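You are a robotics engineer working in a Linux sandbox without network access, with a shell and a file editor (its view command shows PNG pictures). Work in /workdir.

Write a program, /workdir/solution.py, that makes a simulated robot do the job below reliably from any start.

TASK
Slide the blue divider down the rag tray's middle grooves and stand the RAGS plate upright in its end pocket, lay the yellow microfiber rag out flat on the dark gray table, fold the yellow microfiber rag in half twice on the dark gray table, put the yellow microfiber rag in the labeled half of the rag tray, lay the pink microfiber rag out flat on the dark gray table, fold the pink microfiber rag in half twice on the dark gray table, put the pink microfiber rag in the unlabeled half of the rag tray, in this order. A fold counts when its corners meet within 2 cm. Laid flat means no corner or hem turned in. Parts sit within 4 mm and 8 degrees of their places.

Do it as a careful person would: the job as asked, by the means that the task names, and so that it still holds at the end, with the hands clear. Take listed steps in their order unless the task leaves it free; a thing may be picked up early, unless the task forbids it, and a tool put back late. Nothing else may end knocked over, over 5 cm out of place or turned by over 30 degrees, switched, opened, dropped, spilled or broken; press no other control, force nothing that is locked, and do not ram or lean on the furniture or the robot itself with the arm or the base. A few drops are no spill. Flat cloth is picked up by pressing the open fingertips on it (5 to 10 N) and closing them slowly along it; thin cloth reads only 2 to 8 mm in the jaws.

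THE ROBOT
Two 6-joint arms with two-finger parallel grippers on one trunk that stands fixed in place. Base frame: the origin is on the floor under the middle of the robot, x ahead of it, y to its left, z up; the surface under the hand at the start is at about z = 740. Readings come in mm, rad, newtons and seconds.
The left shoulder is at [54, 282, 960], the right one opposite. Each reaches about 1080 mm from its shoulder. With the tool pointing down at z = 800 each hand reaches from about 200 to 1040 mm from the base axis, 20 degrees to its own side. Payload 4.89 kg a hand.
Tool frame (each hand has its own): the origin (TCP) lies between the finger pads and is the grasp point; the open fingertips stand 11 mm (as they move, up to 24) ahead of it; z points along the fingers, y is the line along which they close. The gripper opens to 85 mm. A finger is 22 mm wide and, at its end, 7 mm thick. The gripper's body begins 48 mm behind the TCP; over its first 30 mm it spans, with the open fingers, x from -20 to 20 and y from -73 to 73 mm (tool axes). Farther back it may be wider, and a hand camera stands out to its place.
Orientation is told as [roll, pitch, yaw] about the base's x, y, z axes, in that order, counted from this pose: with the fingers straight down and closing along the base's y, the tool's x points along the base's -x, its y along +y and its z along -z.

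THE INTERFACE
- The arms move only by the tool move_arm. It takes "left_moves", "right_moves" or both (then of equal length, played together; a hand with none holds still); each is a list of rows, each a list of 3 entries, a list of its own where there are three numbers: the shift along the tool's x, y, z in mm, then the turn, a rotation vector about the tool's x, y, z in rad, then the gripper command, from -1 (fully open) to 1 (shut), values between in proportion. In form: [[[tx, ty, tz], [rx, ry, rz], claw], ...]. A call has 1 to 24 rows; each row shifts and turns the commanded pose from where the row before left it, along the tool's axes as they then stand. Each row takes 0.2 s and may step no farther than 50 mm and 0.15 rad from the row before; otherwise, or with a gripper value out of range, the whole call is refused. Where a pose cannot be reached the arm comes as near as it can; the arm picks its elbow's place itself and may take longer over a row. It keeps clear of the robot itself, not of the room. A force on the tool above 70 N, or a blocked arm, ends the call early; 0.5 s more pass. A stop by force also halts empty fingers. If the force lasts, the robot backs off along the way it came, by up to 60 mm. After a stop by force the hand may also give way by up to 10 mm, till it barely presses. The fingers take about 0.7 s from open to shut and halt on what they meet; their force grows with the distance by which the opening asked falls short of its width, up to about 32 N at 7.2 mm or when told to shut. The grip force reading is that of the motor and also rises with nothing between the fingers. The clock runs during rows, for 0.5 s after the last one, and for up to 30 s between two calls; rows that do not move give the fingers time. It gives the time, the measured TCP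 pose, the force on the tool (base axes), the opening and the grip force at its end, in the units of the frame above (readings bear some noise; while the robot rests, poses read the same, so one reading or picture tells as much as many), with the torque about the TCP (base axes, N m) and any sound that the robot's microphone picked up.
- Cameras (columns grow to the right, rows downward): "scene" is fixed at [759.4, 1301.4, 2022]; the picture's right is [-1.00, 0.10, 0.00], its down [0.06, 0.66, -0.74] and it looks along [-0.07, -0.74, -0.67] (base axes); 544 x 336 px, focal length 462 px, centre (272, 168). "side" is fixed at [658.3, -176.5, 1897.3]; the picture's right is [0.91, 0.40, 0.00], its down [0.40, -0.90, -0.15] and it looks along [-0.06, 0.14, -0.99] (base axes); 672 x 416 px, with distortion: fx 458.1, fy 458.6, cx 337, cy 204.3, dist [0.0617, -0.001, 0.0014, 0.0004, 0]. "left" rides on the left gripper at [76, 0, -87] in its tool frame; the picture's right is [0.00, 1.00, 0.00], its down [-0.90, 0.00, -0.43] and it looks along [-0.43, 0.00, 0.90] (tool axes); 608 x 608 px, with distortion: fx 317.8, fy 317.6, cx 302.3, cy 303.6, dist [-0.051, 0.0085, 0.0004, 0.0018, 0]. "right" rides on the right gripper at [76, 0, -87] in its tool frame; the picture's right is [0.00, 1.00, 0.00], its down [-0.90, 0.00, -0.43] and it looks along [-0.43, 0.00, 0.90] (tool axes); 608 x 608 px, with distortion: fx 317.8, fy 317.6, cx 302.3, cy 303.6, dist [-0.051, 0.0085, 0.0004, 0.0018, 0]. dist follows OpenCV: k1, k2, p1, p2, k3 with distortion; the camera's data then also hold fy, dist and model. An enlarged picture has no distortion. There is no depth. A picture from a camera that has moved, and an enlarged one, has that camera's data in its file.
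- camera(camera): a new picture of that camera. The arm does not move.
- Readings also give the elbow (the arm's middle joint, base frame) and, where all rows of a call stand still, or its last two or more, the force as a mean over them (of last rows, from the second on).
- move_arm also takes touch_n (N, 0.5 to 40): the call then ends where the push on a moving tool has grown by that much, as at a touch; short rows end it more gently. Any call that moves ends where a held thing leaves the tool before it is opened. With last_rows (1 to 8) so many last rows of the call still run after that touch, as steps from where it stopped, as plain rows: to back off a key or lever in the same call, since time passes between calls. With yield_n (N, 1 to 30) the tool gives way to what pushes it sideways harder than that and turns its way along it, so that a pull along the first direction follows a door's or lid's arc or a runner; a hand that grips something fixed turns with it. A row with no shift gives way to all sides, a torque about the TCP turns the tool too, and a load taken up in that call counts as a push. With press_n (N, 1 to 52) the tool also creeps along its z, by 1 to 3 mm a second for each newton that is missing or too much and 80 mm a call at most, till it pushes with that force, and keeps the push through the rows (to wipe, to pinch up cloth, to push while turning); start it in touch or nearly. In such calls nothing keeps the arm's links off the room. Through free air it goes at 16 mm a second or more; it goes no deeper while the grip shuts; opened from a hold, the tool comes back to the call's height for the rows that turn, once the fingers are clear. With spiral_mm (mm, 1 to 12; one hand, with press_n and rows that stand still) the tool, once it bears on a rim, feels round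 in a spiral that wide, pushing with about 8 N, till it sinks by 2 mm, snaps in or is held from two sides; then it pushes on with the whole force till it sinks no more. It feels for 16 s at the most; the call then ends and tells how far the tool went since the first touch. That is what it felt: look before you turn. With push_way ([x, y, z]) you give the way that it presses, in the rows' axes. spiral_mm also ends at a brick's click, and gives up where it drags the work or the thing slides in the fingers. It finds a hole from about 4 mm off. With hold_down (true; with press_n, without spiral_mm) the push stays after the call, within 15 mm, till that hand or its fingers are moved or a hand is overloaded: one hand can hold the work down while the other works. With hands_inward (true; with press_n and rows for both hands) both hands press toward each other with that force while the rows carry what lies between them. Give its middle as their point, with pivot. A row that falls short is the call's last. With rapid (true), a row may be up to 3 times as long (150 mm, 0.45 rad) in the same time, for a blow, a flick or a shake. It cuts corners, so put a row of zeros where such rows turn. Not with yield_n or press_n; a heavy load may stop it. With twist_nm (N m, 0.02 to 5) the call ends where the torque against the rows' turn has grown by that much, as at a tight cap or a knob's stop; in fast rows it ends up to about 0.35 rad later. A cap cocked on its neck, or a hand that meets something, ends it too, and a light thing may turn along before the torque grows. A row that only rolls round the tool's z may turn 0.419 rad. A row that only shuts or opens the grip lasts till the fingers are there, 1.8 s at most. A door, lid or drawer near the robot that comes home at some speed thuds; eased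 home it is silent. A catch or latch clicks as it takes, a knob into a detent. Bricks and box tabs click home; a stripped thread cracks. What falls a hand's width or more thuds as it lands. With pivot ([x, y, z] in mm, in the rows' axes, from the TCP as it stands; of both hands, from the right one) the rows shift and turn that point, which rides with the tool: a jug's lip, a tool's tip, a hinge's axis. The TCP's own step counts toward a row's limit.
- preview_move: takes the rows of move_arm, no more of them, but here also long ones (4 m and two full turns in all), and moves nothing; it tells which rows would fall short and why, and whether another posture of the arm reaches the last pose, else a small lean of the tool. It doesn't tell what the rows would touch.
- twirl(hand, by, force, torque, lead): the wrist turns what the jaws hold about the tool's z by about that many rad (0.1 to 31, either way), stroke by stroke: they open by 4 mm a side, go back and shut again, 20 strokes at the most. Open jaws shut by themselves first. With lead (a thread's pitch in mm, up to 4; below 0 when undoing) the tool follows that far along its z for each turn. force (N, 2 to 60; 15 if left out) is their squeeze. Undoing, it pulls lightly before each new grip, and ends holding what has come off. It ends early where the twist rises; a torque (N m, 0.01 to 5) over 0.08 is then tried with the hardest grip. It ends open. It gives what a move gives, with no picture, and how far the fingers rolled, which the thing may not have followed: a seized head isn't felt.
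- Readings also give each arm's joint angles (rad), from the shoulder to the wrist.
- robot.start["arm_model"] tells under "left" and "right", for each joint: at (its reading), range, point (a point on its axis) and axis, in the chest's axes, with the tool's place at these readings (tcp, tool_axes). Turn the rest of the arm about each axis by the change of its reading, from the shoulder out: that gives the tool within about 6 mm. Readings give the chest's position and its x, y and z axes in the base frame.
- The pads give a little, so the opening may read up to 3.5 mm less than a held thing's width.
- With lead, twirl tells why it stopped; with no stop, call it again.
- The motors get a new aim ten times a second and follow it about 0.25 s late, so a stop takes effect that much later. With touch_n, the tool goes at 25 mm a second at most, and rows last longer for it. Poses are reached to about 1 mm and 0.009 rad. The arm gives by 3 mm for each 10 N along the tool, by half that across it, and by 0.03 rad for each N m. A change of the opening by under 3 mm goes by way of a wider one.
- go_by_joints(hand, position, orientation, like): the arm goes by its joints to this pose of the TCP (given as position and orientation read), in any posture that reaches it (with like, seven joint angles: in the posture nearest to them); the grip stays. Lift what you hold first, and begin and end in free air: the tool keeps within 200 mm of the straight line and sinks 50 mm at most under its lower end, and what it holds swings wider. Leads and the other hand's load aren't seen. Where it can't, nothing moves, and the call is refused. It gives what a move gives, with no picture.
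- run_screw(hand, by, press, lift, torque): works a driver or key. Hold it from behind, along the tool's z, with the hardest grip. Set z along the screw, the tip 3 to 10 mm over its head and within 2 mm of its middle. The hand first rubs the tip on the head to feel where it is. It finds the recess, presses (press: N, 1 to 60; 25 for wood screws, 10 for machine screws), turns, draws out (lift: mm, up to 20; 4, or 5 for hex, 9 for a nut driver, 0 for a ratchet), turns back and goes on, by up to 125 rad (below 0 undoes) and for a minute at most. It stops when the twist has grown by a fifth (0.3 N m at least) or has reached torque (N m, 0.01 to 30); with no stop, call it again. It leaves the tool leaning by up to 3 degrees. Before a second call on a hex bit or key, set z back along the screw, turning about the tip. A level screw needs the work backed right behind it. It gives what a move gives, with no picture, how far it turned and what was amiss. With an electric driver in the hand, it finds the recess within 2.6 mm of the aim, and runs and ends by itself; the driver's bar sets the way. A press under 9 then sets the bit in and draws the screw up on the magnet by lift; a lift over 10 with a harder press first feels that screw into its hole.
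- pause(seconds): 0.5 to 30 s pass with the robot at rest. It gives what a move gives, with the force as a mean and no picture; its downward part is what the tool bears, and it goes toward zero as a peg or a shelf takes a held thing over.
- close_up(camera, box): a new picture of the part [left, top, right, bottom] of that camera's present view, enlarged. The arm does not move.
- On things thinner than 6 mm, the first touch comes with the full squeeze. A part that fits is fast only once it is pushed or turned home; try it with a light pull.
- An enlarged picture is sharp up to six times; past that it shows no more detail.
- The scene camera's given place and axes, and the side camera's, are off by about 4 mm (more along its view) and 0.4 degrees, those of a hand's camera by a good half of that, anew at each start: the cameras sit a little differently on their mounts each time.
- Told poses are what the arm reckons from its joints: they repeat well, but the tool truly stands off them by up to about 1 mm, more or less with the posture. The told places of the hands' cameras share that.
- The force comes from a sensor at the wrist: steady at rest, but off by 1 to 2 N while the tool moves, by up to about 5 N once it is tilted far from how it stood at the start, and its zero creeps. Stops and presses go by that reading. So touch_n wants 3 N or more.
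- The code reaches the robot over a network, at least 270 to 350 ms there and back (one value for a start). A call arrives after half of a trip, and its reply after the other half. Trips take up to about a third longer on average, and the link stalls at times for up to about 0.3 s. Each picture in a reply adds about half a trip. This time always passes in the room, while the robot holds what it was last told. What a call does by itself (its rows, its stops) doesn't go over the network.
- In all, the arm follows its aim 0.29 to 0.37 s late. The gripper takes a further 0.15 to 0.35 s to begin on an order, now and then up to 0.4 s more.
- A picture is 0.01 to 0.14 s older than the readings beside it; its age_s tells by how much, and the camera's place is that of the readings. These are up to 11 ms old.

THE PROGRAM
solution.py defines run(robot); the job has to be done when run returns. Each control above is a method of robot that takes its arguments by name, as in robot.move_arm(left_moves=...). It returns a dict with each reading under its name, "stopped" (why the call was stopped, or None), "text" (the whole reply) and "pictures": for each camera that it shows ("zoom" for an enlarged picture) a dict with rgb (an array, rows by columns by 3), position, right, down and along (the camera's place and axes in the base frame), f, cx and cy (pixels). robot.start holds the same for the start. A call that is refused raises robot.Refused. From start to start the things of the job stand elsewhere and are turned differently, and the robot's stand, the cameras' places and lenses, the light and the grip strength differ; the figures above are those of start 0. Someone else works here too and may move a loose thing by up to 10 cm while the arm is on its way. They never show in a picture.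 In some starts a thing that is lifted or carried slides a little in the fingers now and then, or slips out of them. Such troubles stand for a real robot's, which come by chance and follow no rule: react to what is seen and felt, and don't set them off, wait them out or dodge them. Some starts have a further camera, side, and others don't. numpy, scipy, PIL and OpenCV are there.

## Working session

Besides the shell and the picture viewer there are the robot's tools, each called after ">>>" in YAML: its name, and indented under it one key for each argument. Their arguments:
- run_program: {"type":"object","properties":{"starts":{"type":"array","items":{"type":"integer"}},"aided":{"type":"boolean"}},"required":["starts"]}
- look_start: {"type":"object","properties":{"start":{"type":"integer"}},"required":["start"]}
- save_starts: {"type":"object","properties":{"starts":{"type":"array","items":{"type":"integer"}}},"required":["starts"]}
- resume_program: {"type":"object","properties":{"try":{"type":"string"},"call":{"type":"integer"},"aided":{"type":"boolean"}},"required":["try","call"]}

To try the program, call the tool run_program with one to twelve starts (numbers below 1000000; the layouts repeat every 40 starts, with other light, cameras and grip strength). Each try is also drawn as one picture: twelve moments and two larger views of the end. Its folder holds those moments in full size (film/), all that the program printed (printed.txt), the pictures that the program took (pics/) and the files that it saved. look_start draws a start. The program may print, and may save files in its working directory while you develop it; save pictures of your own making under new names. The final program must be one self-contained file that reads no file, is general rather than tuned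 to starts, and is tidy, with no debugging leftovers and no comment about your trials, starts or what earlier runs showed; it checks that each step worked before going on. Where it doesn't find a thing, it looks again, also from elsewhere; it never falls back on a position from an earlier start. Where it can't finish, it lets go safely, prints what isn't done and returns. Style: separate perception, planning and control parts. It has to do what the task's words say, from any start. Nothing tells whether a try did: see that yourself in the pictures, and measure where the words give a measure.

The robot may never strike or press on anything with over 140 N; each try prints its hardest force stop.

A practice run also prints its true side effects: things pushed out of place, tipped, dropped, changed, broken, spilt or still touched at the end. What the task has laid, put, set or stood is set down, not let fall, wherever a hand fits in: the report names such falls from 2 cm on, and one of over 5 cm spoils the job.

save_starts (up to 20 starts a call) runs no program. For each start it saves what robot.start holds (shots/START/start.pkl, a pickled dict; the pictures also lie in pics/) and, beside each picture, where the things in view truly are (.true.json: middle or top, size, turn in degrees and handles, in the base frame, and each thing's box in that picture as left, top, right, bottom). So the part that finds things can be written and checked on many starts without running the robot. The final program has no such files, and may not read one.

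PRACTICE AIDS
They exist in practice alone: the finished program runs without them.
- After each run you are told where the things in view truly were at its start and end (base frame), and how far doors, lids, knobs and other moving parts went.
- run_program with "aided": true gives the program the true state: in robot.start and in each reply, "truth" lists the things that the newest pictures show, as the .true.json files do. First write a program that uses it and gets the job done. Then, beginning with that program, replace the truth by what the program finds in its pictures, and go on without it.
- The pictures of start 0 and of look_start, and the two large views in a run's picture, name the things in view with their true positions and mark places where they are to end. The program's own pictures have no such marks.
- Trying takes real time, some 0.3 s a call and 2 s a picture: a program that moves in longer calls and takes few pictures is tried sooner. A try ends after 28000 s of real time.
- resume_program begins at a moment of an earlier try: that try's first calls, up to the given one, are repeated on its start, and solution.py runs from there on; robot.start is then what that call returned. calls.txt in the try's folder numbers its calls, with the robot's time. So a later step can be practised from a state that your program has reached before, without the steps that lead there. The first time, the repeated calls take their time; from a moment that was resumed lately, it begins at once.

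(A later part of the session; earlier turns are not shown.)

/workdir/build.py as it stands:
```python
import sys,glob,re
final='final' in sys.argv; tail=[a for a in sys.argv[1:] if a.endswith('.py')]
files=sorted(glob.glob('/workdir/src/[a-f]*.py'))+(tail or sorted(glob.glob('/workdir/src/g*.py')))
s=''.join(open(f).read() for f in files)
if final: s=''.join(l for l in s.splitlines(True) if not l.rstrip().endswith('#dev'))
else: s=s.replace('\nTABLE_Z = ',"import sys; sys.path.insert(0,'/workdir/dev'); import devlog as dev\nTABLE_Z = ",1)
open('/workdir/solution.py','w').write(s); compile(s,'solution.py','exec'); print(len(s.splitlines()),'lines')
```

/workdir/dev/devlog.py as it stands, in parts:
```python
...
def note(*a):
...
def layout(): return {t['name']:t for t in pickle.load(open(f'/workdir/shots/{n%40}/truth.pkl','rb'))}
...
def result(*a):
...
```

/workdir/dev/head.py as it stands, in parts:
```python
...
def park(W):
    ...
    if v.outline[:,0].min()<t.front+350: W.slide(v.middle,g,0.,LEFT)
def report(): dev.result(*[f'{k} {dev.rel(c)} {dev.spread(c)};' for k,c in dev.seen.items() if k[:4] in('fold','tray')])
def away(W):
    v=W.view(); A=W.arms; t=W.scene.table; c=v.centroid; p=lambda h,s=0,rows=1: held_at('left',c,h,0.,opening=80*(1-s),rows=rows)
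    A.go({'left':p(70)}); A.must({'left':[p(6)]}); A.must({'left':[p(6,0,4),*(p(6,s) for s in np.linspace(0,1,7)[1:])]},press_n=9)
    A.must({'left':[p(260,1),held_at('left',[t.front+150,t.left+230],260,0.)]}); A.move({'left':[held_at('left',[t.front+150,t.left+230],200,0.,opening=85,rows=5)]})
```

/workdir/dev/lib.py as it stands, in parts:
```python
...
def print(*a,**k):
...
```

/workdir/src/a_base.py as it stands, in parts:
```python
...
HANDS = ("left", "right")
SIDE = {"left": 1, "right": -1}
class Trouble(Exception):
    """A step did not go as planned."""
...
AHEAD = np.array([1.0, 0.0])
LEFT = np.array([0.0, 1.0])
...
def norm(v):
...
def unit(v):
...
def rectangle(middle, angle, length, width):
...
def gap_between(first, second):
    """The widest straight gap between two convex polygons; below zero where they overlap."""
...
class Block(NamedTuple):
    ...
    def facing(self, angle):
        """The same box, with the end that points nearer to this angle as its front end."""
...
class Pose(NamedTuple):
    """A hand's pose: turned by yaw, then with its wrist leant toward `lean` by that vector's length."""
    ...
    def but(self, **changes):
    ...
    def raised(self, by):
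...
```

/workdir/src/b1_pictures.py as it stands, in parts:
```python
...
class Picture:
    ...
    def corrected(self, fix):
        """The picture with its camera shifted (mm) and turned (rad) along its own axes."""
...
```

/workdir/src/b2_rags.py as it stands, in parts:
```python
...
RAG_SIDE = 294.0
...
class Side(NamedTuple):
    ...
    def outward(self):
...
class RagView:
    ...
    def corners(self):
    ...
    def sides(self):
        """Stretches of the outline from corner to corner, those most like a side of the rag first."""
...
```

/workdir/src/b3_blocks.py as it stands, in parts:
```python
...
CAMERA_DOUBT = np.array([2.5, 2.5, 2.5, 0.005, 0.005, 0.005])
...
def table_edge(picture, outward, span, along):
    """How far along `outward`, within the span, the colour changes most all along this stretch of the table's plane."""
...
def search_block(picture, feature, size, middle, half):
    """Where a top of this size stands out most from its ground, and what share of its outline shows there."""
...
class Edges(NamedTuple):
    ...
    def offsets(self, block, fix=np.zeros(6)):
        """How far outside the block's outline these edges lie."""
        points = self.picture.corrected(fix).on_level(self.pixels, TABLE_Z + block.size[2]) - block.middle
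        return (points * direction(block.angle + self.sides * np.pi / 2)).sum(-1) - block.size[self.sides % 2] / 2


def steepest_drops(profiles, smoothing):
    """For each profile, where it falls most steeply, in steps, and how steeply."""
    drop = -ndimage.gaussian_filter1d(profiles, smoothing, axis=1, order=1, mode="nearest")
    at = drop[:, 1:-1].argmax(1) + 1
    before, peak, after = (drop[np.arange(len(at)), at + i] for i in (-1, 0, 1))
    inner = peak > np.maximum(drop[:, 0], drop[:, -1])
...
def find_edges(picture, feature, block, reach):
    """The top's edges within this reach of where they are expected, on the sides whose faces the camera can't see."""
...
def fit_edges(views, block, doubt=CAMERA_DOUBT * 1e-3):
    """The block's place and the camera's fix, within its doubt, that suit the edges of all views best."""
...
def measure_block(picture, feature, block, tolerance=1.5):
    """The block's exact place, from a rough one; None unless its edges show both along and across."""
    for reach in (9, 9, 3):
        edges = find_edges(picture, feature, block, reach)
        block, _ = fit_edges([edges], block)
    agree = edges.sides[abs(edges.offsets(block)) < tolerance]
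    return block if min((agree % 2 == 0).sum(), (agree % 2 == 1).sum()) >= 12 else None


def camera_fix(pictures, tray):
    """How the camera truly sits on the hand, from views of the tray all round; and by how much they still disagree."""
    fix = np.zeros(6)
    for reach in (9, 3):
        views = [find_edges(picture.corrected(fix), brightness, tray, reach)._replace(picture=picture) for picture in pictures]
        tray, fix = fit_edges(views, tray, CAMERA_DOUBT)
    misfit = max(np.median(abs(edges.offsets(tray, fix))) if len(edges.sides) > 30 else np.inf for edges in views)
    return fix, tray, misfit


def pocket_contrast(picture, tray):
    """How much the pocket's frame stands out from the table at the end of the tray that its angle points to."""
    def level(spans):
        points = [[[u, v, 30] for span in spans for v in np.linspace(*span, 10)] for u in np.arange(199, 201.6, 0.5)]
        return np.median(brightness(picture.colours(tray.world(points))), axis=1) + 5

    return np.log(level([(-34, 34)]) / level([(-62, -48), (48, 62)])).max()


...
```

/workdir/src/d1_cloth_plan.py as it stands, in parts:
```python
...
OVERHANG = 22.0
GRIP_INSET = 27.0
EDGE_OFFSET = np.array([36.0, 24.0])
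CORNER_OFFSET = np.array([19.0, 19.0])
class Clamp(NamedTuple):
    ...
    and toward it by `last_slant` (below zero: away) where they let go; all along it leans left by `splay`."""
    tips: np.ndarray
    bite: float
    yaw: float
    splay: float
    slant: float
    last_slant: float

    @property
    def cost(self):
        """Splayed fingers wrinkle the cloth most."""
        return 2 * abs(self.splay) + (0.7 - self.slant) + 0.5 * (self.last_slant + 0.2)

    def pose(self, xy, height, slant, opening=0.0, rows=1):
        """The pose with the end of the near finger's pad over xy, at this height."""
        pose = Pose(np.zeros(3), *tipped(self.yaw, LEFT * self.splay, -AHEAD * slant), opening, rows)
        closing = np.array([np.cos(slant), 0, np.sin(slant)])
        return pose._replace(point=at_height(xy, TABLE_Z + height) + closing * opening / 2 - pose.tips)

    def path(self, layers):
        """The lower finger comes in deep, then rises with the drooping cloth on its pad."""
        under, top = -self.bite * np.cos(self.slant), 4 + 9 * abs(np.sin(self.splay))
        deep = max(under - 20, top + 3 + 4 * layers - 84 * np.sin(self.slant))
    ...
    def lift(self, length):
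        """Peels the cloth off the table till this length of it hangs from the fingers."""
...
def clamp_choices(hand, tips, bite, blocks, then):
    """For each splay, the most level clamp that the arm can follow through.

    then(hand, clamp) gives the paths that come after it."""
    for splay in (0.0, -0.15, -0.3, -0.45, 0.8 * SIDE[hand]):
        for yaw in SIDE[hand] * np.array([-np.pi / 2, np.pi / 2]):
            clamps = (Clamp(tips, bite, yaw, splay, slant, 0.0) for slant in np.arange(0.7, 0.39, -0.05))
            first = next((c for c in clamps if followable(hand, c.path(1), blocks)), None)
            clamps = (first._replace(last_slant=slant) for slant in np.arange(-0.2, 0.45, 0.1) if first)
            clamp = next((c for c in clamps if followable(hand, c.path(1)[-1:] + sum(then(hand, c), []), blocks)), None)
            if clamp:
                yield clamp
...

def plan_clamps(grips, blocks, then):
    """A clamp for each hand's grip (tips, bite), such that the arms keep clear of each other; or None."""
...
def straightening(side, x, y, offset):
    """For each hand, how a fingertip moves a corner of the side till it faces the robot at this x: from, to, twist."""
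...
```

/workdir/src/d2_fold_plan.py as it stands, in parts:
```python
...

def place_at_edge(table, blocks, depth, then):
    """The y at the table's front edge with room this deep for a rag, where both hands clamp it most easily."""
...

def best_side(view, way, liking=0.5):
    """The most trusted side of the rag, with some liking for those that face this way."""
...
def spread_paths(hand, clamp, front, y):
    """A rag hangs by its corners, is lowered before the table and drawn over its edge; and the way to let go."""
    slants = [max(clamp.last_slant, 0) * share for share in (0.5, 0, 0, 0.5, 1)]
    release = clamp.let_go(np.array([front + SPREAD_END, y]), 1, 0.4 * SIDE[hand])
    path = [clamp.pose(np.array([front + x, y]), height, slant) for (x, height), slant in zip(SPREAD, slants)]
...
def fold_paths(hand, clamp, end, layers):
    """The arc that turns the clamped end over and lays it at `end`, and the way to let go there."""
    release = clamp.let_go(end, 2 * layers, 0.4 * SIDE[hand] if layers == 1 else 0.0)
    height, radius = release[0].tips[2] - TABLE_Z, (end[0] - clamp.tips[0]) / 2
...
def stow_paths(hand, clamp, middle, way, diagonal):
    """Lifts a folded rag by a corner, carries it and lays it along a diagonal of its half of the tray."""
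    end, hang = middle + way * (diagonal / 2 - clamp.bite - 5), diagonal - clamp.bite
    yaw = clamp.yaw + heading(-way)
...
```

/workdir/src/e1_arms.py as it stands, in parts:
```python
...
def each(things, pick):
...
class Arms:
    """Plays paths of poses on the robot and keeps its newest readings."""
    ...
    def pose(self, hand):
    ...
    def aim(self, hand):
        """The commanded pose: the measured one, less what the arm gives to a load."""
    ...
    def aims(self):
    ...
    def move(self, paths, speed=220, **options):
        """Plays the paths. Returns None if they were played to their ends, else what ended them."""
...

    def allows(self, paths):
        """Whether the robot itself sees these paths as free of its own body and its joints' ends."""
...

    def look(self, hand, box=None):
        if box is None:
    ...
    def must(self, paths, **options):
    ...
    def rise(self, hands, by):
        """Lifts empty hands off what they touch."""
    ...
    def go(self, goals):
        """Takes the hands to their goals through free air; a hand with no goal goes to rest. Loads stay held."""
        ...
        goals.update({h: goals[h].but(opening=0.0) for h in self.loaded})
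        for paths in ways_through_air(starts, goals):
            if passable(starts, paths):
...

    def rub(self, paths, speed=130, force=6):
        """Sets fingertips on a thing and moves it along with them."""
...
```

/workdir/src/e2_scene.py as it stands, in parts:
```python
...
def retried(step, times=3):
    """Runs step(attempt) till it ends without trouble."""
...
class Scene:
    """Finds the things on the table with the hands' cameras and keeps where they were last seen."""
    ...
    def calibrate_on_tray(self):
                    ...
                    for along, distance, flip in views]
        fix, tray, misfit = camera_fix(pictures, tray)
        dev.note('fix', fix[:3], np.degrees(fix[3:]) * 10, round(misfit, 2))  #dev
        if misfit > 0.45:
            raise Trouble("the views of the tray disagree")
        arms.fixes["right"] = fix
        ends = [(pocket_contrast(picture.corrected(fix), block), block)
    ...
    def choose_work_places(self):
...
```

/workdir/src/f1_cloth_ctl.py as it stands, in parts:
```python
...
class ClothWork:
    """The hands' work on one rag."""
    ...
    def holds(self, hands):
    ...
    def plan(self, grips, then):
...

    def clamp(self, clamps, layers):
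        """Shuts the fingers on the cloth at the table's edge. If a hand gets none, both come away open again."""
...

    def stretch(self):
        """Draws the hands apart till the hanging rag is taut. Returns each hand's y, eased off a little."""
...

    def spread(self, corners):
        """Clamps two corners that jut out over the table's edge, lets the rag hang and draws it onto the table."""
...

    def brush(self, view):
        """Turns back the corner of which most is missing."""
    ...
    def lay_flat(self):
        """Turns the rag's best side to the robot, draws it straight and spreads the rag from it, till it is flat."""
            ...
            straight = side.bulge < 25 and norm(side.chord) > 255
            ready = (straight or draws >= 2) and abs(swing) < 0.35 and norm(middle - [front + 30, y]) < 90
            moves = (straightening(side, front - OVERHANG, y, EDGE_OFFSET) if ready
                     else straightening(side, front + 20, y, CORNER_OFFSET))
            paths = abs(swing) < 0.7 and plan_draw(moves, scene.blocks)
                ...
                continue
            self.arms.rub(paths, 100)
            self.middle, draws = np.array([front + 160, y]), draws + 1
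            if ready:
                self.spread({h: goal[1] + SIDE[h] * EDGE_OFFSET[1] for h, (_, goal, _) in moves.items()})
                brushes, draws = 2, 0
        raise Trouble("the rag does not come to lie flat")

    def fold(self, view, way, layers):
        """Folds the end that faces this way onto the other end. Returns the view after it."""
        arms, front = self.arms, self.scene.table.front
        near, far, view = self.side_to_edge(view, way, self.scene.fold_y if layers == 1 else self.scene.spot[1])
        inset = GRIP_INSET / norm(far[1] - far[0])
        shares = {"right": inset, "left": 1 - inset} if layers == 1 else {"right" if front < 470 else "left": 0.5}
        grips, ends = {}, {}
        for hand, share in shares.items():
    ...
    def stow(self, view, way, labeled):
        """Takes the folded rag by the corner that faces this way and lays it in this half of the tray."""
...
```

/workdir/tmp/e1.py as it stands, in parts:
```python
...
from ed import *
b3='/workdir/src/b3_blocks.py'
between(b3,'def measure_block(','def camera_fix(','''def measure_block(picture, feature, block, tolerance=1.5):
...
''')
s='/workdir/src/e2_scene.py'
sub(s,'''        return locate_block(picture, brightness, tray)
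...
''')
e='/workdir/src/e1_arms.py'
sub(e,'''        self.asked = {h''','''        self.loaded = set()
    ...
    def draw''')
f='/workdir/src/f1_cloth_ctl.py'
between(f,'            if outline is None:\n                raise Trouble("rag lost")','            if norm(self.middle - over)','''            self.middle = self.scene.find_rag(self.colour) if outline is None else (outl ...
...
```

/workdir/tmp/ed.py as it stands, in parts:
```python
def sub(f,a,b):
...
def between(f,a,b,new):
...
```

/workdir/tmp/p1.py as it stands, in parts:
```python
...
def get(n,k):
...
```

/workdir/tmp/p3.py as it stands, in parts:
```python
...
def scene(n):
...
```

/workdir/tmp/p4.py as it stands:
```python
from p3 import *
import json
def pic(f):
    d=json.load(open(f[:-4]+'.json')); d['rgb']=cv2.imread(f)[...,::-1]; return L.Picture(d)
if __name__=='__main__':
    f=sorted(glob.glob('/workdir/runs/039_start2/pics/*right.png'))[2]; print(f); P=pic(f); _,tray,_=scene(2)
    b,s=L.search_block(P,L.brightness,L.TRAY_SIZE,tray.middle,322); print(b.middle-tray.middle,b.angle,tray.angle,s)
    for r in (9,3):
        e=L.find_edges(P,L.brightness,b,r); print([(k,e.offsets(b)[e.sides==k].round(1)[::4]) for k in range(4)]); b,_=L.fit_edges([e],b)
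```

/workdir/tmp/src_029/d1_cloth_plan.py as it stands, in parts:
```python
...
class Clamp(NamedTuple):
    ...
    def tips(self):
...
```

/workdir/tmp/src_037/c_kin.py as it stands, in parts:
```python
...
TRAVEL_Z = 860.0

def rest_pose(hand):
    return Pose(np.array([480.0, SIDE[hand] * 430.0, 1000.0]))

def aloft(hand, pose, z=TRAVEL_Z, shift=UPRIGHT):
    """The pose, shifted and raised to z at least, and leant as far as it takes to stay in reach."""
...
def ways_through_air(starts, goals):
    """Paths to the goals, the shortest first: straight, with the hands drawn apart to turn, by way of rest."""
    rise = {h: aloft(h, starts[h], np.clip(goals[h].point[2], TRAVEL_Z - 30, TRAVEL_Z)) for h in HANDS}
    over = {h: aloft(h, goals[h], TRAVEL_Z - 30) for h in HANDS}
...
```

View /workdir/v/a.png

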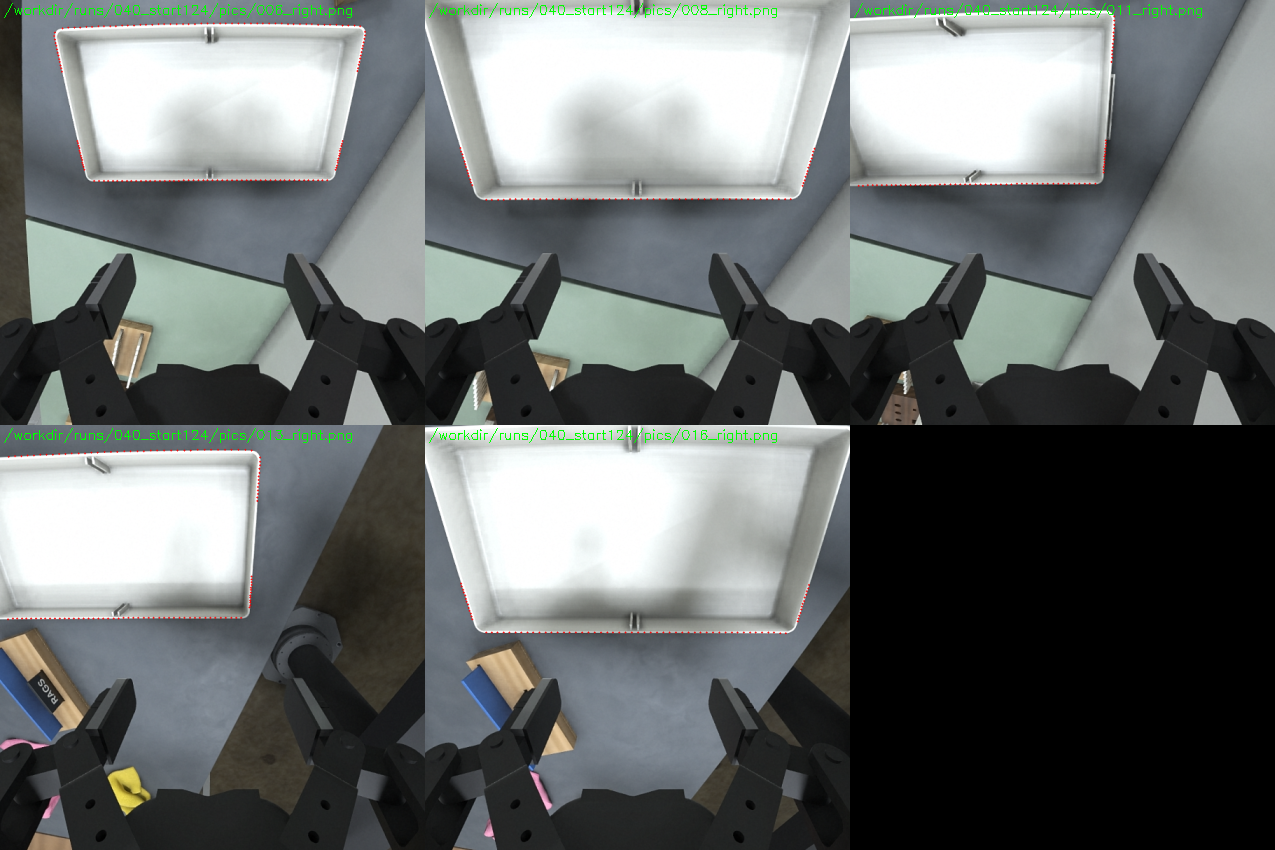

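```bash
cd /workdir; cat tmp/ed.py; python3 - <<'E'
import sys; sys.path.insert(0,'tmp')
from ed import *
between('src/b3_blocks.py','def camera_fix','def pocket_contrast','''def camera_fix(pictures, tray):
    """How the camera truly sits on the hand, from views of the tray all round; None if they don't agree."""
    fix = np.zeros(6)
    for reach in (22, 8, 3):
        views = [find_edges(picture.corrected(fix), brightness, tray, reach)._replace(picture=picture) for picture in pictures]
        tray, fix = fit_edges(views, tray, CAMERA_DOUBT)
    return (fix, tray) if all(edges.confirm(tray, 0.8, fix) for edges in views) else None


''')
sub('src/b3_blocks.py','''- block.size[self.sides % 2] / 2

''','''- block.size[self.sides % 2] / 2

    def confirm(self, block, tolerance, fix=np.zeros(6)):
        """Whether edges lie on the block's outline both along and across it."""
        agree = self.sides[abs(self.offsets(block, fix)) < tolerance]
        return min((agree % 2 == 0).sum(), (agree % 2 == 1).sum()) >= 12

''')
sub('src/b3_blocks.py','''    agree = edges.sides[abs(edges.offsets(block)) < tolerance]
    return block if min((agree % 2 == 0).sum(), (agree % 2 == 1).sum()) >= 12 else None''','''    return block if edges.confirm(block, tolerance) else None''')
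sub('src/e2_scene.py','''        fix, tray, misfit = camera_fix(pictures, tray)
        dev.note('fix', fix[:3], np.degrees(fix[3:]) * 10, round(misfit, 2))  #dev
        if misfit > 0.45:
            raise Trouble("the views of the tray disagree")
''','''        found = camera_fix(pictures, tray)
        if found is None:
            raise Trouble("the views of the tray disagree")
        fix, tray = found
        dev.note('fix', fix[:3], np.degrees(fix[3:]) * 10)  #dev
''')
E
cat > tmp/q1.py <<'E'
from p4 import *
import re
for d in sorted(glob.glob('/workdir/runs/04*')+glob.glob('/workdir/runs/039*')):
    n=int(d.split('start')[1]); table,tr,_=scene(n%40)
    fs=sorted(glob.glob(d+'/pics/*right.png'))[2:8]; P=[pic(f) for f in fs]
    if len(P)<6: continue
    b,s=L.search_block(P[0],L.brightness,L.TRAY_SIZE,tr.middle,320); b=L.measure_block(P[0],L.brightness,b.facing(tr.angle),3.5)
    r=b and L.camera_fix(P[1:5],b)
    old=re.findall('fix.*',open(d+'/log.txt').read())
    if not r: print(n,'NONE',old); continue
    print(n,r[0][:3],np.degrees(r[0][3:])*10,r[1].middle-tr.middle,round(L.table_edge(P[5].corrected(r[0]),L.AHEAD,(table.front-25,table.front+25),(-60,140))-table.front,1),old)
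E
cd tmp; python3 q1.py
```

```text
def sub(f,a,b):
    s=open(f).read(); assert a in s,(f,a); open(f,'w').write(s.replace(a,b,1))
def between(f,a,b,new):
    s=open(f).read(); i=s.index(a); j=s.index(b,i) if b else len(s); open(f,'w').write(s[:i]+new+s[j:])Traceback (most recent call last):
  File "/workdir/tmp/q1.py", line 11, in <module>
    print(n,r[0][:3],np.degrees(r[0][3:])*10,r[1].middle-tr.middle,round(L.table_edge(P[5].corrected(r[0]),L.AHEAD,(table.front-25,table.front+25),(-60,140))-table.front,1),old)
                                                                         ~~~~~~~~~~~~^^^^^^^^^^^^^^^^^^^^^^^^^^^^^^^^^^^^^^^^^^^^^^^^^^^^^^^^^^^^^^^^^^^^^^^^
  File "src", line 496, in table_edge
Trouble: the table's edge is not in view
```

```bash
cd /workdir/tmp; sed -i "s/for d in sorted(glob.glob('\/workdir\/runs\/04\*')+glob.glob('\/workdir\/runs\/039\*')):/for d in sorted(glob.glob('\/workdir\/runs\/040*')):/" q1.py; python3 q1.py
```

```text
1 [-0.14 -0.16  2.18] [0.46 1.83 0.38] [-0.17  0.56] 1.1 ['fix [-0.1 -0.2  2.2] [0.5 1.8 0.4] 0.28']
10 [ 0.86 -1.24  1.17] [ 1.63 -0.61 -1.1 ] [ 1.35 -0.2 ] 2.2 ['fix [ 0.9 -1.2  1.2] [ 1.6 -0.6 -1.1] 0.15']
124 [ 1.92 -3.07 -3.81] [-2.37  0.81 -1.03] [ 0.03 -0.48] 1.1 ['fix [1.8 5.7 0.4] [-2.3  1.1 -2. ] 0.12']
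139 [ 0.75 -0.19  3.89] [-2.76  1.01 -1.4 ] [ 1.43 -0.57] 2.2 ['fix [ 0.8 -0.2  3.9] [-2.7  1.  -1.4] 0.21']
17 [-0.13  0.2   5.62] [-1.73 -1.1  -2.93] [1.73 0.73] 1.4 ['fix [-0.1  0.2  5.6] [-1.7 -1.1 -2.9] 0.1']
2 [ 0.99  1.2  -3.44] [ 0.98 -0.23 -3.  ] [-0.24 -0.27] 0.6 ['fix [ 1.   1.2 -3.4] [ 1.  -0.2 -3. ] 0.06']
45 [ 1.64  0.48 -1.63] [-0.81  0.16  0.92] [-0.38  0.85] 0.3 ['fix [ 1.6  0.5 -1.6] [-0.8  0.2  0.9] 0.11']
48 [ 0.97  1.17 -1.1 ] [-0.3  -1.55  0.39] [0.2  0.19] 0.4 ['fix [ 1.   1.2 -1.1] [-0.3 -1.5  0.4] 0.09']
7 [ 1.18 -0.53 -1.58] [ 0.1   0.9  -1.51] [-0.86  0.69] 0.4 ['fix [ 1.2 -0.5 -1.6] [ 0.1  0.9 -1.5] 0.12']
83 [1.61 1.61 3.29] [ 0.24  1.8  -2.02] [-0.48 -0.17] 0.7 ['fix [1.6 1.6 3.3] [ 0.2  1.8 -2. ] 0.13']
91 [0.24 1.3  3.49] [0.81 0.69 2.13] [-0.1  -0.47] 1.5 ['fix [0.3 1.3 3.5] [0.8 0.7 2.1] 0.16']
98 [ 0.85 -0.96  4.17] [-1.87  2.28  0.28] [ 0.3  -0.39] 1.0 ['fix [ 0.8 -1.   4.2] [-1.9  2.3  0.3] 0.11']
```

```bash
cd /workdir; sed -n '/layflat/,$p' runs/040_start7/log.txt | cut -c1-210 | head -40; sed -n '/layflat/,$p' runs/040_start124/log.txt | cut -c1-260 | tail -8
```

```text
TOP 7 11_layflat_Y 0.32 799 [[542,440,741],[491,356,741],[503,211,741],[614,416,743]] sides [75, 98, 145, 233] max 233
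flat? [156.9 157.2 143.2 292.6] [39.6 10.6 29.9 23.2] 0.312 0.51
draw 2.93 296 [109.8 202.9] 74 -2.65 False False
[120.2 #75] rub:1167 n=5 l [577, 313, 828] F[0.0, -0.6, -1.2] w83.1 r [480, -430, 1000] F[0.1, 0.2, -0.2] w85.2
[121.5 #76] rub:1168 n=2 l [575, 313, 757] F[-0.2, 0.2, 0.7] w83.1
[123.4 #77] rub:1169 n=5 press_n l [575, 313, 753] F[-0.4, 0.2, 5.6] w84.0
[129.2 #78] rub:1171 n=24 press_n l [527, 10, 752] F[-1.1, -0.8, 7.1] w84.9
[132.3 #79] rub:1171 n=11 press_n l [566, 10, 753] F[-1.7, -0.1, 6.8] w84.3
[133.6 #80] rub:1172 n=2 l [565, 10, 819] F[0.0, -1.4, -0.5] w83.1
[136.9 #81] view:1450 n=12 l [605, 4, 1047] F[-0.4, -0.9, -0.6] w83.1 r [480, -430, 1000] F[-0.1, 0.4, -0.5] w85.2
TOP 7 12_layflat_Y 0.34 793 [[604,192,750],[534,133,741],[536,95,769],[598,-86,743]] sides [278, 91, 47, 193] max 278
flat? [163.1 294.6 110.  202.7] [27.1 37.9 32.7  2.4] 0.333 0.94
draw 2.58 306 [  87.1 -235.9] 57 -0.35 False True
[140.7 #84] rub:1167 n=7 l [533, 140, 840] F[0.5, 0.1, -0.3] w0.0 r [591, -58, 841] F[-0.1, 0.0, -0.2] w0.0
[142.0 #85] rub:1168 n=2 l [535, 140, 771] F[0.6, -0.7, -1.2] w0.0 r [591, -59, 770] F[0.3, 0.2, 0.0] w0.0
[143.9 #86] rub:1169 n=5 press_n l [535, 140, 768] F[-1.4, -1.2, 5.9] w0.0 r [591, -59, 765] F[-1.7, -0.6, 7.0] w0.0
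[147.4 #87] rub:1171 n=13 press_n l [390, 134, 768] F[1.5, -1.2, 5.6] w0.0 r [390, -114, 766] F[2.3, 0.0, 6.9] w0.0
[148.7 #88] rub:1172 n=2 l [389, 135, 836] F[0.6, -0.5, -1.3] w0.0 r [389, -114, 833] F[0.0, 0.4, -0.5] w0.0
[151.0 #89] view:1450 n=7 l [515, 9, 1046] F[0.1, -0.3, 0.1] w84.9 r [480, -430, 1000] F[-0.1, -0.2, -0.2] w85.2
[153.2 #91] view:1450 n=4 l [415, -71, 1045] F[0.2, -1.0, 0.0] w84.9 r [480, -430, 1000] F[0.2, 0.6, 0.0] w85.2
TOP 7 13_layflat_Y 0.36 781 [[497,34,749],[391,51,741],[335,-57,743],[456,-228,741]] sides [265, 107, 121, 209] max 286
flat? [311.5  82.3 201.  210.3] [47.6  4.2  2.7 11.1] 0.354 0.72
draw 2.42 264 [ 114.8 -196.7] 47 -0.53 False True
[156.9 #94] rub:1167 n=7 l [355, -50, 840] F[0.7, -0.1, 0.1] w0.0 r [436, -206, 840] F[-0.1, 0.0, -0.1] w0.0
[158.2 #95] rub:1168 n=2 l [355, -51, 771] F[0.2, -0.8, 0.4] w0.0 r [436, -205, 771] F[-0.1, 0.2, 0.3] w0.0
[160.1 #96] rub:1169 n=5 press_n l [355, -51, 766] F[-1.2, 0.8, 6.9] w0.0 r [437, -205, 766] F[-0.2, -0.1, 3.7] w0.0
[163.5 #97] rub:1171 n=12 press_n l [389, 134, 766] F[-1.1, -5.3, 7.6] w0.0 r [391, -114, 766] F[0.4, 1.6, 6.9] w0.0
[164.8 #98] rub:1172 n=2 l [389, 135, 833] F[0.7, -0.9, -1.0] w0.0 r [390, -115, 834] F[-0.1, 0.1, -0.7] w0.0
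[167.1 #99] view:1450 n=7 l [516, 10, 1046] F[-0.3, -0.9, -0.2] w85.2 r [480, -430, 999] F[0.1, 0.7, -0.2] w85.2
TOP 7 14_layflat_Y 0.44 782 [[532,73,745],[472,147,741],[363,106,757],[374,-135,748]] sides [261, 95, 117, 241] max 298
flat? [100.5 329.2 243.4 242. ] [ 4.6 11.7 84.7  2.1] 0.437 0.57
draw 2.71 265 [  10.4 -262.8] 5 -0.04 True True
[170.8 #102] rub:1167 n=7 l [400, 106, 841] F[0.9, -0.2, -0.1] w0.0 r [406, -108, 840] F[0.0, 0.1, -0.1] w0.0
[172.2 #103] rub:1168 n=2 l [401, 106, 770] F[-0.2, -0.7, -0.4] w0.0 r [408, -107, 770] F[0.2, 0.0, 0.2] w0.0
[174.0 #104] rub:1169 n=5 press_n l [401, 106, 767] F[0.9, 0.0, 4.7] w0.0 r [408, -107, 765] F[-7.4, -1.6, 27.6] w0.0
[175.7 #105] rub:1171 n=4 press_n l [366, 129, 766] F[2.1, -4.6, 6.4] w0.0 r [364, -110, 765] F[2.1, 3.3, 6.9] w0.0
[177.0 #106] rub:1172 n=2 l [365, 130, 834] F[0.1, -0.5, -0.7] w0.0 r [364, -110, 833] F[0.0, -0.1, -0.9] w0.0
clamps [353.39, 127.0, 25.0, -1.57, 0.0, 0.7, -0.2] [353.39, -107.0, 25.0, 1.57, -0.15, 0.65, -0.2]
[179.8 #107] clamp:1529 n=8 l [336, 127, 806] F[1.1, -0.9, -0.1] w84.0 r [338, -109, 805] F[0.7, -0.3, 0.3] w84.0
[184.5 #108] clamp:1530 n=19 l [339, 126, 766] F[3.1, -2.2, 9.5] w3.1 r [339, -110, 764] F[0.6, -0.3, 0.0] w3.1
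[194.6 #103] rub:1168 n=2 l [494, 301, 771] F[-0.2, 0.3, -0.7] w0.0 r [517, 115, 770] F[-0.2, 0.1, -0.5] w0.0
[196.6 #104] rub:1169 n=5 press_n l [493, 301, 765] F[0.1, 0.3, 2.8] w0.0 r [516, 115, 765] F[-1.3, -0.5, 8.3] w0.0
[198.4 #105] rub:1171 n=4 press_n l [475, 339, 765] F[0.9, -4.0, 5.2] w0.0 r [476, 121, 765] F[1.7, 3.6, 5.7] w0.0
[199.8 #106] rub:1172 n=2 l [475, 340, 834] F[0.2, 0.1, -1.0] w0.0 r [475, 120, 831] F[-0.7, -0.1, -0.9] w0.0
clamps [464.09, 336.98, 25.0, -1.57, 0.0, 0.5, -0.2] [464.09, 123.02, 25.0, 1.57, 0.0, 0.7, 0.1]
[202.6 #107] clamp:1529 n=8 l [455, 336, 800] F[1.5, 0.5, 0.4] w84.4 r [447, 124, 807] F[0.0, 1.2, -1.4] w84.0
[206.4 #108] clamp:1530 n=19 l [451, 337, 760] F[-11.5, 0.7, 0.3] w19.1 r [445, 123, 758] F[-18.9, -0.1, -11.0] w20.0 stopped in row 15 (right hand): the held thing left the tool; the commanded pose is now the measured one
TROUBLE stopped in row 15 (right hand): the held thing left the tool; the commanded pose is now the measured one
```

```bash
cd /workdir; cp -r src tmp/src_040; python3 - <<'E'
import sys; sys.path.insert(0,'tmp')
from ed import *
f='src/c_kin.py'
between(f,'def rest_pose','def aloft','''def rest_pose(hand, others=()):
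    """Where an idle hand waits, well aside of these poses of the other one."""
    aside = max([430.0, *(SIDE[hand] * pose.point[1] + 350 for pose in others)])
    return Pose(np.array([480.0, SIDE[hand] * aside, 1000.0]))


''')
between(f,'    rise = {h: aloft(h, starts',None,'''    rise = {h: aloft(h, starts[h], np.clip(goals[h].point[2], TRAVEL_Z - 30, TRAVEL_Z)) for h in goals}
    over = {h: aloft(h, goals[h], TRAVEL_Z - 30) for h in goals}
    yield {h: [rise[h], over[h], goals[h]] for h in goals}

    def apart(poses, by):
        left, right = (poses.get(h, starts[h]).point[:2] for h in HANDS)
        return {h: aloft(h, poses[h], shift=unit(left - right) * SIDE[h] * by) for h in goals}

    for by in (50, 110):
        first, second = apart(rise, by), apart(over, by)
        yield {h: [rise[h], first[h], second[h], over[h], goals[h]] for h in goals}
    first, second = apart(rise, 40), apart(over, 40)
    yield {h: [rise[h], first[h], rest_pose(h).but(opening=goals[h].opening), second[h], goals[h]] for h in goals}
''')
f='src/e1_arms.py'
between(f,'    def allows','    def look(','')
between(f,'    def go(','        for paths in ways','''    def go(self, goals, still=()):
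        """Takes the hands to their goals through free air. One with no goal goes to rest, unless it is to be still."""
        starts = self.aims()
        goals = {h: goals.get(h) or rest_pose(h, goals.values()) for h in HANDS if h not in still}
        goals.update({h: goals[h].but(opening=0.0) for h in self.loaded})
''')
between(f,'    def rub(',None,'''    def drag(self, paths, speed, force=6):
        """Sets fingertips on a thing and moves it along with them."""
        self.go(each(paths, lambda p: p[0].raised(70)))
        self.must(each(paths, lambda p: p[:1]))
        self.must(each(paths, lambda p: [p[0].but(rows=5)]), press_n=force)
        sunk = {h: self.aim(h).point[2] - path[0].point[2] for h, path in paths.items()}
        self.move({h: [pose.raised(sunk[h]) for pose in path[1:]] for h, path in paths.items()}, speed, press_n=force)

    def rub(self, paths, speed=130, force=6):
        """Drags a thing and lifts the fingertips off it."""
        self.drag(paths, speed, force)
        self.rise(paths, 70)
''')
f='src/d1_cloth_plan.py'
sub(f,'for splay in (0.0, -0.15, -0.3, -0.45, 0.8 * SIDE[hand]):','for splay in (0.0, 0.1 * SIDE[hand], -0.15, -0.3, -0.45, 0.8 * SIDE[hand]):')
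sub(f,'GRIP_INSET = 27.0','SPREAD_INSET = 27.0\nFOLD_INSET = 27.0\nFOLD_INSET = (27.0, 17.0)[dev.n % 2]  #dev')
f='src/d2_fold_plan.py'
between(f,'def place_at_edge','def best_side','''def place_at_edge(table, blocks, size, inset, then):
    """The y at the table's front edge with room of this size for a rag, where both hands clamp it most easily."""
    costs = {}
    for y in np.arange(10, table.left - 165, 20):
        room = rectangle(np.array([table.front + size[0] / 2, y]), 0, size[0], size[1] + 36)
        if y / 500 < min(costs.values(), default=np.inf) and all(gap_between(room, b.outline) > 0 for b in blocks):
            grips = {h: (np.array([table.front + 3, y + SIDE[h] * (size[1] / 2 - inset)]), OVERHANG + 3) for h in HANDS}
            clamps = plan_clamps(grips, blocks, then)
            if clamps:
                costs[y] = y / 500 + sum(clamp.cost for clamp in clamps.values())
    if not costs:
        raise Trouble("there is no room on the table to lay out a rag")
    return min(costs, key=costs.get)


def work_places(table, blocks):
    """The middle of the place where rags are turned and spread, and the y at which one and two layers are folded."""
    spread_y = place_at_edge(table, blocks, (325, RAG_SIDE), SPREAD_INSET - 4,
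                             lambda hand, clamp: spread_paths(hand, clamp, table.front, clamp.tips[1]))
    fold_y = {layers: place_at_edge(table, blocks, (308, RAG_SIDE / layers), FOLD_INSET + (4 if layers == 2 else -4),
                                    lambda hand, clamp: fold_paths(hand, clamp, clamp.tips + AHEAD * 242, layers))
              for layers in (1, 2)}
    return np.array([table.front + 175, spread_y]), fold_y


''')
sub(f,'0.4 * SIDE[hand] if layers == 1 else 0.0)','0.4 * SIDE[hand])')
sub(f,'clamp.bite - 5), diagonal','clamp.bite - 18), diagonal')
f='src/f1_cloth_ctl.py'
between(f,'    def clamp(','    def stretch','''    def clamp(self, clamps, layers, still=()):
        """Shuts the fingers on the cloth at the table's edge. If a hand gets none, all come away open again."""
        paths = each(clamps, lambda c: c.path(layers))
        self.arms.go(each(paths, lambda p: p[0]), still)
        if not self.arms.move(each(paths, lambda p: p[1:]), speed=150) and self.holds(clamps):
            return True
        self.arms.move(each(paths, lambda p: p[4::-1]), speed=150)
        return False

    def clamp_in_turn(self, clamps):
        """With both fingertips on the rag, clamps it so that one hand always keeps it from sliding off the table.

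        Returns the clamps that hold."""
        arms = self.arms
        pin = arms.aim("left")
        arms.move({"left": [pin.but(rows=2)]}, press_n=6, hold_down=True)
        arms.rise(["right"], 50)
        if not self.clamp({"right": clamps["right"]}, 1, still=["left"]):
            arms.move({"left": [pin.but(point=pin.point + [90, 0, 0])]}, 100, press_n=6)
            arms.rise(["left"], 70)
            return {}
        arms.rise(["left"], 50)
        if not self.clamp({"left": clamps["left"]}, 1, still=["right"]):
            arms.go({}, still=["right"])
            return {"right": clamps["right"]}
        return clamps

''')
between(f,'    def spread(','    def brush','''    def spread(self, draw, corners):
        """Draws two corners out over the table's edge, clamps them, lets the rag hang and draws it onto the table."""
        arms, scene, front = self.arms, self.scene, self.scene.table.front
        grips = {h: (np.array([front + 3, y - SIDE[h] * SPREAD_INSET]), OVERHANG + 3) for h, y in corners.items()}
        clamps = self.plan(grips, lambda hand, clamp: spread_paths(hand, clamp, front, clamp.tips[1]))
        arms.drag(draw, 100)
        clamps = self.clamp_in_turn(clamps)
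        if not clamps:
            return
        places = {h: clamp.tips[1] - SIDE[h] * 6 for h, clamp in clamps.items()}
        arms.must({h: c.lift(120)[:2] + spread_paths(h, c, front, places[h])[0][:1] for h, c in clamps.items()})
        if len(clamps) == 2:
            places = self.stretch()
        paths = {h: spread_paths(h, clamp, front, places[h]) for h, clamp in clamps.items()}
        arms.must(each(paths, lambda p: p[0][1:]), speed=180)
        arms.move(each(paths, lambda p: p[1]), speed=150)

''')
sub(f,'''else straightening(side, front + 20, y, CORNER_OFFSET))''','''else straightening(side, front + 20 + side.belly, y, CORNER_OFFSET))''')
sub(f,'''            self.arms.rub(paths, 100)
            self.middle, draws = np.array([front + 160, y]), draws + 1
            if ready:
                self.spread({h: goal[1] + SIDE[h] * EDGE_OFFSET[1] for h, (_, goal, _) in moves.items()})
                brushes, draws = 2, 0
''','''            self.middle, draws = np.array([front + 160, y]), draws + 1
            if ready:
                self.spread(paths, {h: goal[1] + SIDE[h] * EDGE_OFFSET[1] for h, (_, goal, _) in moves.items()})
                brushes, draws = 2, 0
            else:
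                self.arms.rub(paths, 100)
''')
sub(f,'norm(middle - [front + 30, y]) < 90','norm(middle - [front + 45, y]) < 100')
sub(f,'''self.scene.fold_y if layers == 1 else self.scene.spot[1])
        inset = GRIP_INSET / norm(far[1] - far[0])
        shares = {"right": inset, "left": 1 - inset} if layers == 1 else {"right" if front < 470 else "left": 0.5}
''','''self.scene.fold_y[layers])
        inset = FOLD_INSET / norm(far[1] - far[0])
        shares = {"right": inset, "left": 1 - inset}
''')
sub('src/b2_rags.py','''    @property
    def trust(self):''','''    @property
    def belly(self):
        """How far the side bulges outward."""
        return ((self.points - self.first.point) @ self.outward).max()

    @property
    def trust(self):''')
E
cat > tmp/q2.py <<'E'
from p3 import *
import time
for inset in (27,17):
  L.work_places.__globals__['FOLD_INSET']=inset
  for n in range(20):
    table,tray,holder=scene(n); t=time.time(); blocks=[tray,holder,table.wall]
    try:
        spot,fy=L.work_places(table,blocks)
        out=[]
        for layers in (1,2):
            y=fy[layers]; grips={h:(np.array([table.front+3,y+L.SIDE[h]*(147/layers-inset)]),25) for h in L.HANDS}
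            c=L.plan_clamps(grips,blocks,lambda h,c:L.fold_paths(h,c,c.tips+L.AHEAD*242,layers)); out+=[c and [np.round(k[3:],2).tolist() for k in c.values()]]
        print(inset,n,table.front,int(spot[1]),[int(v) for v in fy.values()],*out,round(time.time()-t,1))
    except L.Trouble as e: print(n,e)
E
cd tmp; python3 q2.py
```

```text
27 0 400.0 110 [110, 30] [[0.0, 0.5, -0.2], [0.0, 0.7, -0.2]] [[0.1, 0.65, -0.2], [-0.1, 0.65, -0.2]] 7.6
27 1 400.0 30 [30, 10] [[0.0, 0.65, -0.2], [0.0, 0.7, -0.2]] [[0.1, 0.65, -0.2], [-0.1, 0.65, -0.2]] 4.8
27 2 400.0 30 [30, 10] [[0.0, 0.65, -0.2], [0.0, 0.7, -0.2]] [[0.1, 0.65, -0.2], [-0.1, 0.65, -0.2]] 5.3
27 3 500.0 10 [10, 10] [[0.0, 0.7, -0.2], [0.0, 0.7, -0.2]] [[0.1, 0.7, -0.2], [-0.1, 0.7, -0.2]] 5.5
27 4 450.0 210 [210, 130] [[0.0, 0.5, -0.2], [0.0, 0.7, -0.2]] [[0.1, 0.65, -0.2], [-0.1, 0.7, -0.2]] 7.5
27 5 400.0 50 [30, 10] [[0.0, 0.65, -0.2], [0.0, 0.7, -0.2]] [[0.1, 0.65, -0.2], [-0.1, 0.65, -0.2]] 5.6
27 6 550.0 190 [190, 130] [[0.0, 0.7, -0.2], [0.0, 0.7, 0.1]] [[0.1, 0.7, -0.2], [-0.1, 0.7, 0.1]] 10.1
27 7 350.0 10 [10, 30] [[0.0, 0.7, -0.2], [0.0, 0.7, -0.2]] [[0.1, 0.65, -0.2], [-0.1, 0.7, -0.2]] 4.2
27 8 500.0 270 [250, 190] [[0.0, 0.65, -0.2], [0.0, 0.7, 0.1]] [[0.1, 0.7, -0.2], [-0.1, 0.7, -0.1]] 8.4
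27 9 350.0 150 [150, 70] [[-0.3, 0.45, -0.2], [0.0, 0.7, -0.2]] [[0.1, 0.65, -0.2], [-0.1, 0.7, -0.2]] 10.5
27 10 550.0 10 [10, 10] [[0.0, 0.7, -0.2], [0.0, 0.7, -0.2]] [[0.1, 0.7, -0.2], [-0.1, 0.7, -0.2]] 3.5
27 11 350.0 330 [10, 30] [[0.0, 0.7, -0.2], [0.0, 0.7, -0.2]] [[0.1, 0.65, -0.2], [-0.1, 0.7, -0.2]] 13.5
27 12 400.0 50 [30, 10] [[0.0, 0.65, -0.2], [0.0, 0.7, -0.2]] [[0.1, 0.65, -0.2], [-0.1, 0.65, -0.2]] 5.6
27 13 500.0 130 [130, 50] [[0.0, 0.7, -0.2], [0.0, 0.7, -0.2]] [[0.1, 0.7, -0.2], [-0.1, 0.7, -0.2]] 2.9
27 14 400.0 150 [150, 70] [[-0.15, 0.5, -0.2], [0.0, 0.7, -0.2]] [[0.1, 0.65, -0.2], [-0.1, 0.7, -0.2]] 9.3
27 15 450.0 30 [30, 10] [[0.0, 0.65, -0.2], [0.0, 0.7, -0.2]] [[0.1, 0.65, -0.2], [-0.1, 0.65, -0.2]] 4.3
27 16 450.0 90 [90, 10] [[0.0, 0.65, -0.2], [0.0, 0.7, -0.2]] [[0.1, 0.65, -0.2], [-0.1, 0.65, -0.2]] 4.4
27 17 500.0 150 [70, 10] [[0.0, 0.7, -0.2], [0.0, 0.7, -0.2]] [[0.1, 0.7, -0.2], [-0.1, 0.7, -0.2]] 4.9
27 18 450.0 350 [50, 10] [[0.0, 0.65, -0.2], [0.0, 0.7, -0.2]] [[0.1, 0.65, -0.2], [-0.1, 0.65, -0.2]] 8.4
27 19 400.0 270 [30, 10] [[0.0, 0.65, -0.2], [0.0, 0.7, -0.2]] [[0.1, 0.65, 0.1], [-0.1, 0.65, -0.2]] 6.8
17 0 400.0 110 [110, 30] [[0.0, 0.5, -0.2], [0.0, 0.7, -0.2]] [[0.0, 0.7, -0.2], [-0.1, 0.65, -0.2]] 6.3
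17 1 400.0 30 [30, 10] [[0.0, 0.65, -0.2], [0.0, 0.7, -0.2]] [[0.0, 0.7, -0.2], [-0.1, 0.65, -0.2]] 3.4
17 2 400.0 30 [30, 10] [[0.0, 0.65, -0.2], [0.0, 0.7, -0.2]] [[0.0, 0.7, -0.2], [-0.1, 0.65, -0.2]] 3.8
17 3 500.0 10 [10, 10] [[0.0, 0.7, -0.2], [0.0, 0.7, -0.2]] [[0.0, 0.7, -0.2], [-0.1, 0.7, -0.2]] 4.4
17 4 450.0 210 [210, 130] [[0.0, 0.45, -0.2], [0.0, 0.7, -0.2]] [[0.0, 0.65, -0.2], [-0.1, 0.7, -0.2]] 6.5
17 5 400.0 50 [30, 10] [[0.0, 0.65, -0.2], [0.0, 0.7, -0.2]] [[0.0, 0.7, -0.2], [-0.1, 0.65, -0.2]] 4.2
17 6 550.0 190 [190, 130] [[0.0, 0.7, -0.2], [0.0, 0.7, 0.1]] [[0.0, 0.7, -0.2], [-0.1, 0.7, -0.1]] 6.8
17 7 350.0 10 [10, 10] [[0.0, 0.7, -0.2], [0.0, 0.7, -0.2]] [[0.0, 0.7, -0.2], [-0.1, 0.65, -0.2]] 2.8
17 8 500.0 270 [250, 190] [[0.0, 0.65, -0.2], [0.0, 0.7, -0.1]] [[0.0, 0.7, -0.2], [-0.1, 0.7, -0.1]] 6.2
17 9 350.0 150 [150, 70] [[-0.3, 0.4, -0.2], [0.0, 0.7, -0.2]] [[0.0, 0.7, -0.2], [-0.1, 0.7, -0.2]] 9.0
17 10 550.0 10 [10, 10] [[0.0, 0.7, -0.2], [0.0, 0.7, -0.2]] [[0.0, 0.7, -0.2], [-0.1, 0.7, -0.2]] 2.5
17 11 350.0 330 [10, 10] [[0.0, 0.7, -0.2], [0.0, 0.7, -0.2]] [[0.0, 0.7, -0.2], [-0.1, 0.65, -0.2]] 11.4
17 12 400.0 50 [30, 10] [[0.0, 0.65, -0.2], [0.0, 0.7, -0.2]] [[0.0, 0.7, -0.2], [-0.1, 0.65, -0.2]] 4.3
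17 13 500.0 130 [130, 50] [[0.0, 0.7, -0.2], [0.0, 0.7, -0.2]] [[0.0, 0.7, -0.2], [-0.1, 0.7, -0.2]] 2.1
17 14 400.0 150 [150, 70] [[-0.15, 0.45, -0.2], [0.0, 0.7, -0.2]] [[0.1, 0.65, -0.2], [0.0, 0.7, -0.2]] 8.1
17 15 450.0 30 [50, 10] [[0.0, 0.65, -0.2], [0.0, 0.7, -0.2]] [[0.0, 0.7, -0.2], [-0.1, 0.65, -0.2]] 3.5
17 16 450.0 90 [90, 10] [[0.0, 0.65, -0.2], [0.0, 0.7, -0.2]] [[0.0, 0.7, -0.2], [-0.1, 0.65, -0.2]] 3.6
17 17 500.0 150 [70, 10] [[0.0, 0.7, -0.2], [0.0, 0.7, -0.2]] [[0.0, 0.7, -0.2], [-0.1, 0.7, -0.2]] 4.0
17 18 450.0 350 [50, 10] [[0.0, 0.65, -0.2], [0.0, 0.7, -0.2]] [[0.0, 0.7, -0.2], [-0.1, 0.65, -0.2]] 6.7
17 19 400.0 270 [30, 50] [[0.0, 0.65, -0.2], [0.0, 0.7, -0.2]] [[0.0, 0.7, -0.2], [-0.1, 0.65, -0.2]] 6.3
```

```bash
cd /workdir; cat > dev/t_b.py <<'E'
def run(robot):
    A=Arms(dev.Spy(robot)); S=Scene(A)
    try:
        retried(S.survey); S.holder=S.holder._replace(size=np.array([210,75,64.])); S.choose_work_places()
        T=dev.layout(); WW={c:ClothWork(A,S,c,np.array(T[c+' microfiber rag']['centre'][:2])) for c in('yellow','pink')}; W=WW['pink' if dev.var%2 else 'yellow']; C=W.colour[0].upper()
        park(WW['pink'])
        if dev.var%2: away(WW['yellow'])
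        v=W.lay_flat(); dev.result('flat',dev.corners(W.colour)[:,2]-740,A.reading['clock'])
        v=W.fold(v,-AHEAD,1); dev.seen['fold1']=dev.seen['fold_'+C]; v=W.fold(v,LEFT,2); W.stow(v,unit([1,1]),not dev.var%2)
    except Trouble as e: dev.note('TROUBLE',e); dev.result('TROUBLE',e)
    report()
E
python3 - <<'E'
import sys; sys.path.insert(0,'tmp')
from ed import *
between('dev/head.py','def report','def away','''def pairs(c):
    c=c.astype(float); d=lambda i,j:np.linalg.norm((c[i]-c[j])[:2]); i=min((1,2,3),key=lambda j:d(0,j)); out=[]
    for a,b in sorted([(0,i),tuple(k for k in (1,2,3) if k!=i)],key=lambda p:c[p[0],1]):
        a,b=(a,b) if c[a,2]>c[b,2] else (b,a); out.append((c[a]-c[b]).astype(int).tolist())
    return str(out).replace(' ','')
def report():
    for k,c in sorted(dev.seen.items(),key=lambda kc:kc[0]):
        if k=='fold1': dev.result('F1',pairs(c))
        elif k[:4] in('fold','tray') and dev.spread(c)<280: c=c[np.argsort(c[:,2])]; dev.result(k,str((c[1:]-c[0]).astype(int).tolist()).replace(' ',''),f'xy{dev.spread(c[:,:2])}/{dev.spread(c)}')
''')
E
cat dev/head.py dev/t_b.py > tmp/t.py; python3 build.py tmp/t.py; python3 dev/lint.py; : > tmp/results.txt
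```

```text
1731 lines
undefined {}
unused ['PartWork', 'prefix', 'pixel', 'install']
attrs set()
```

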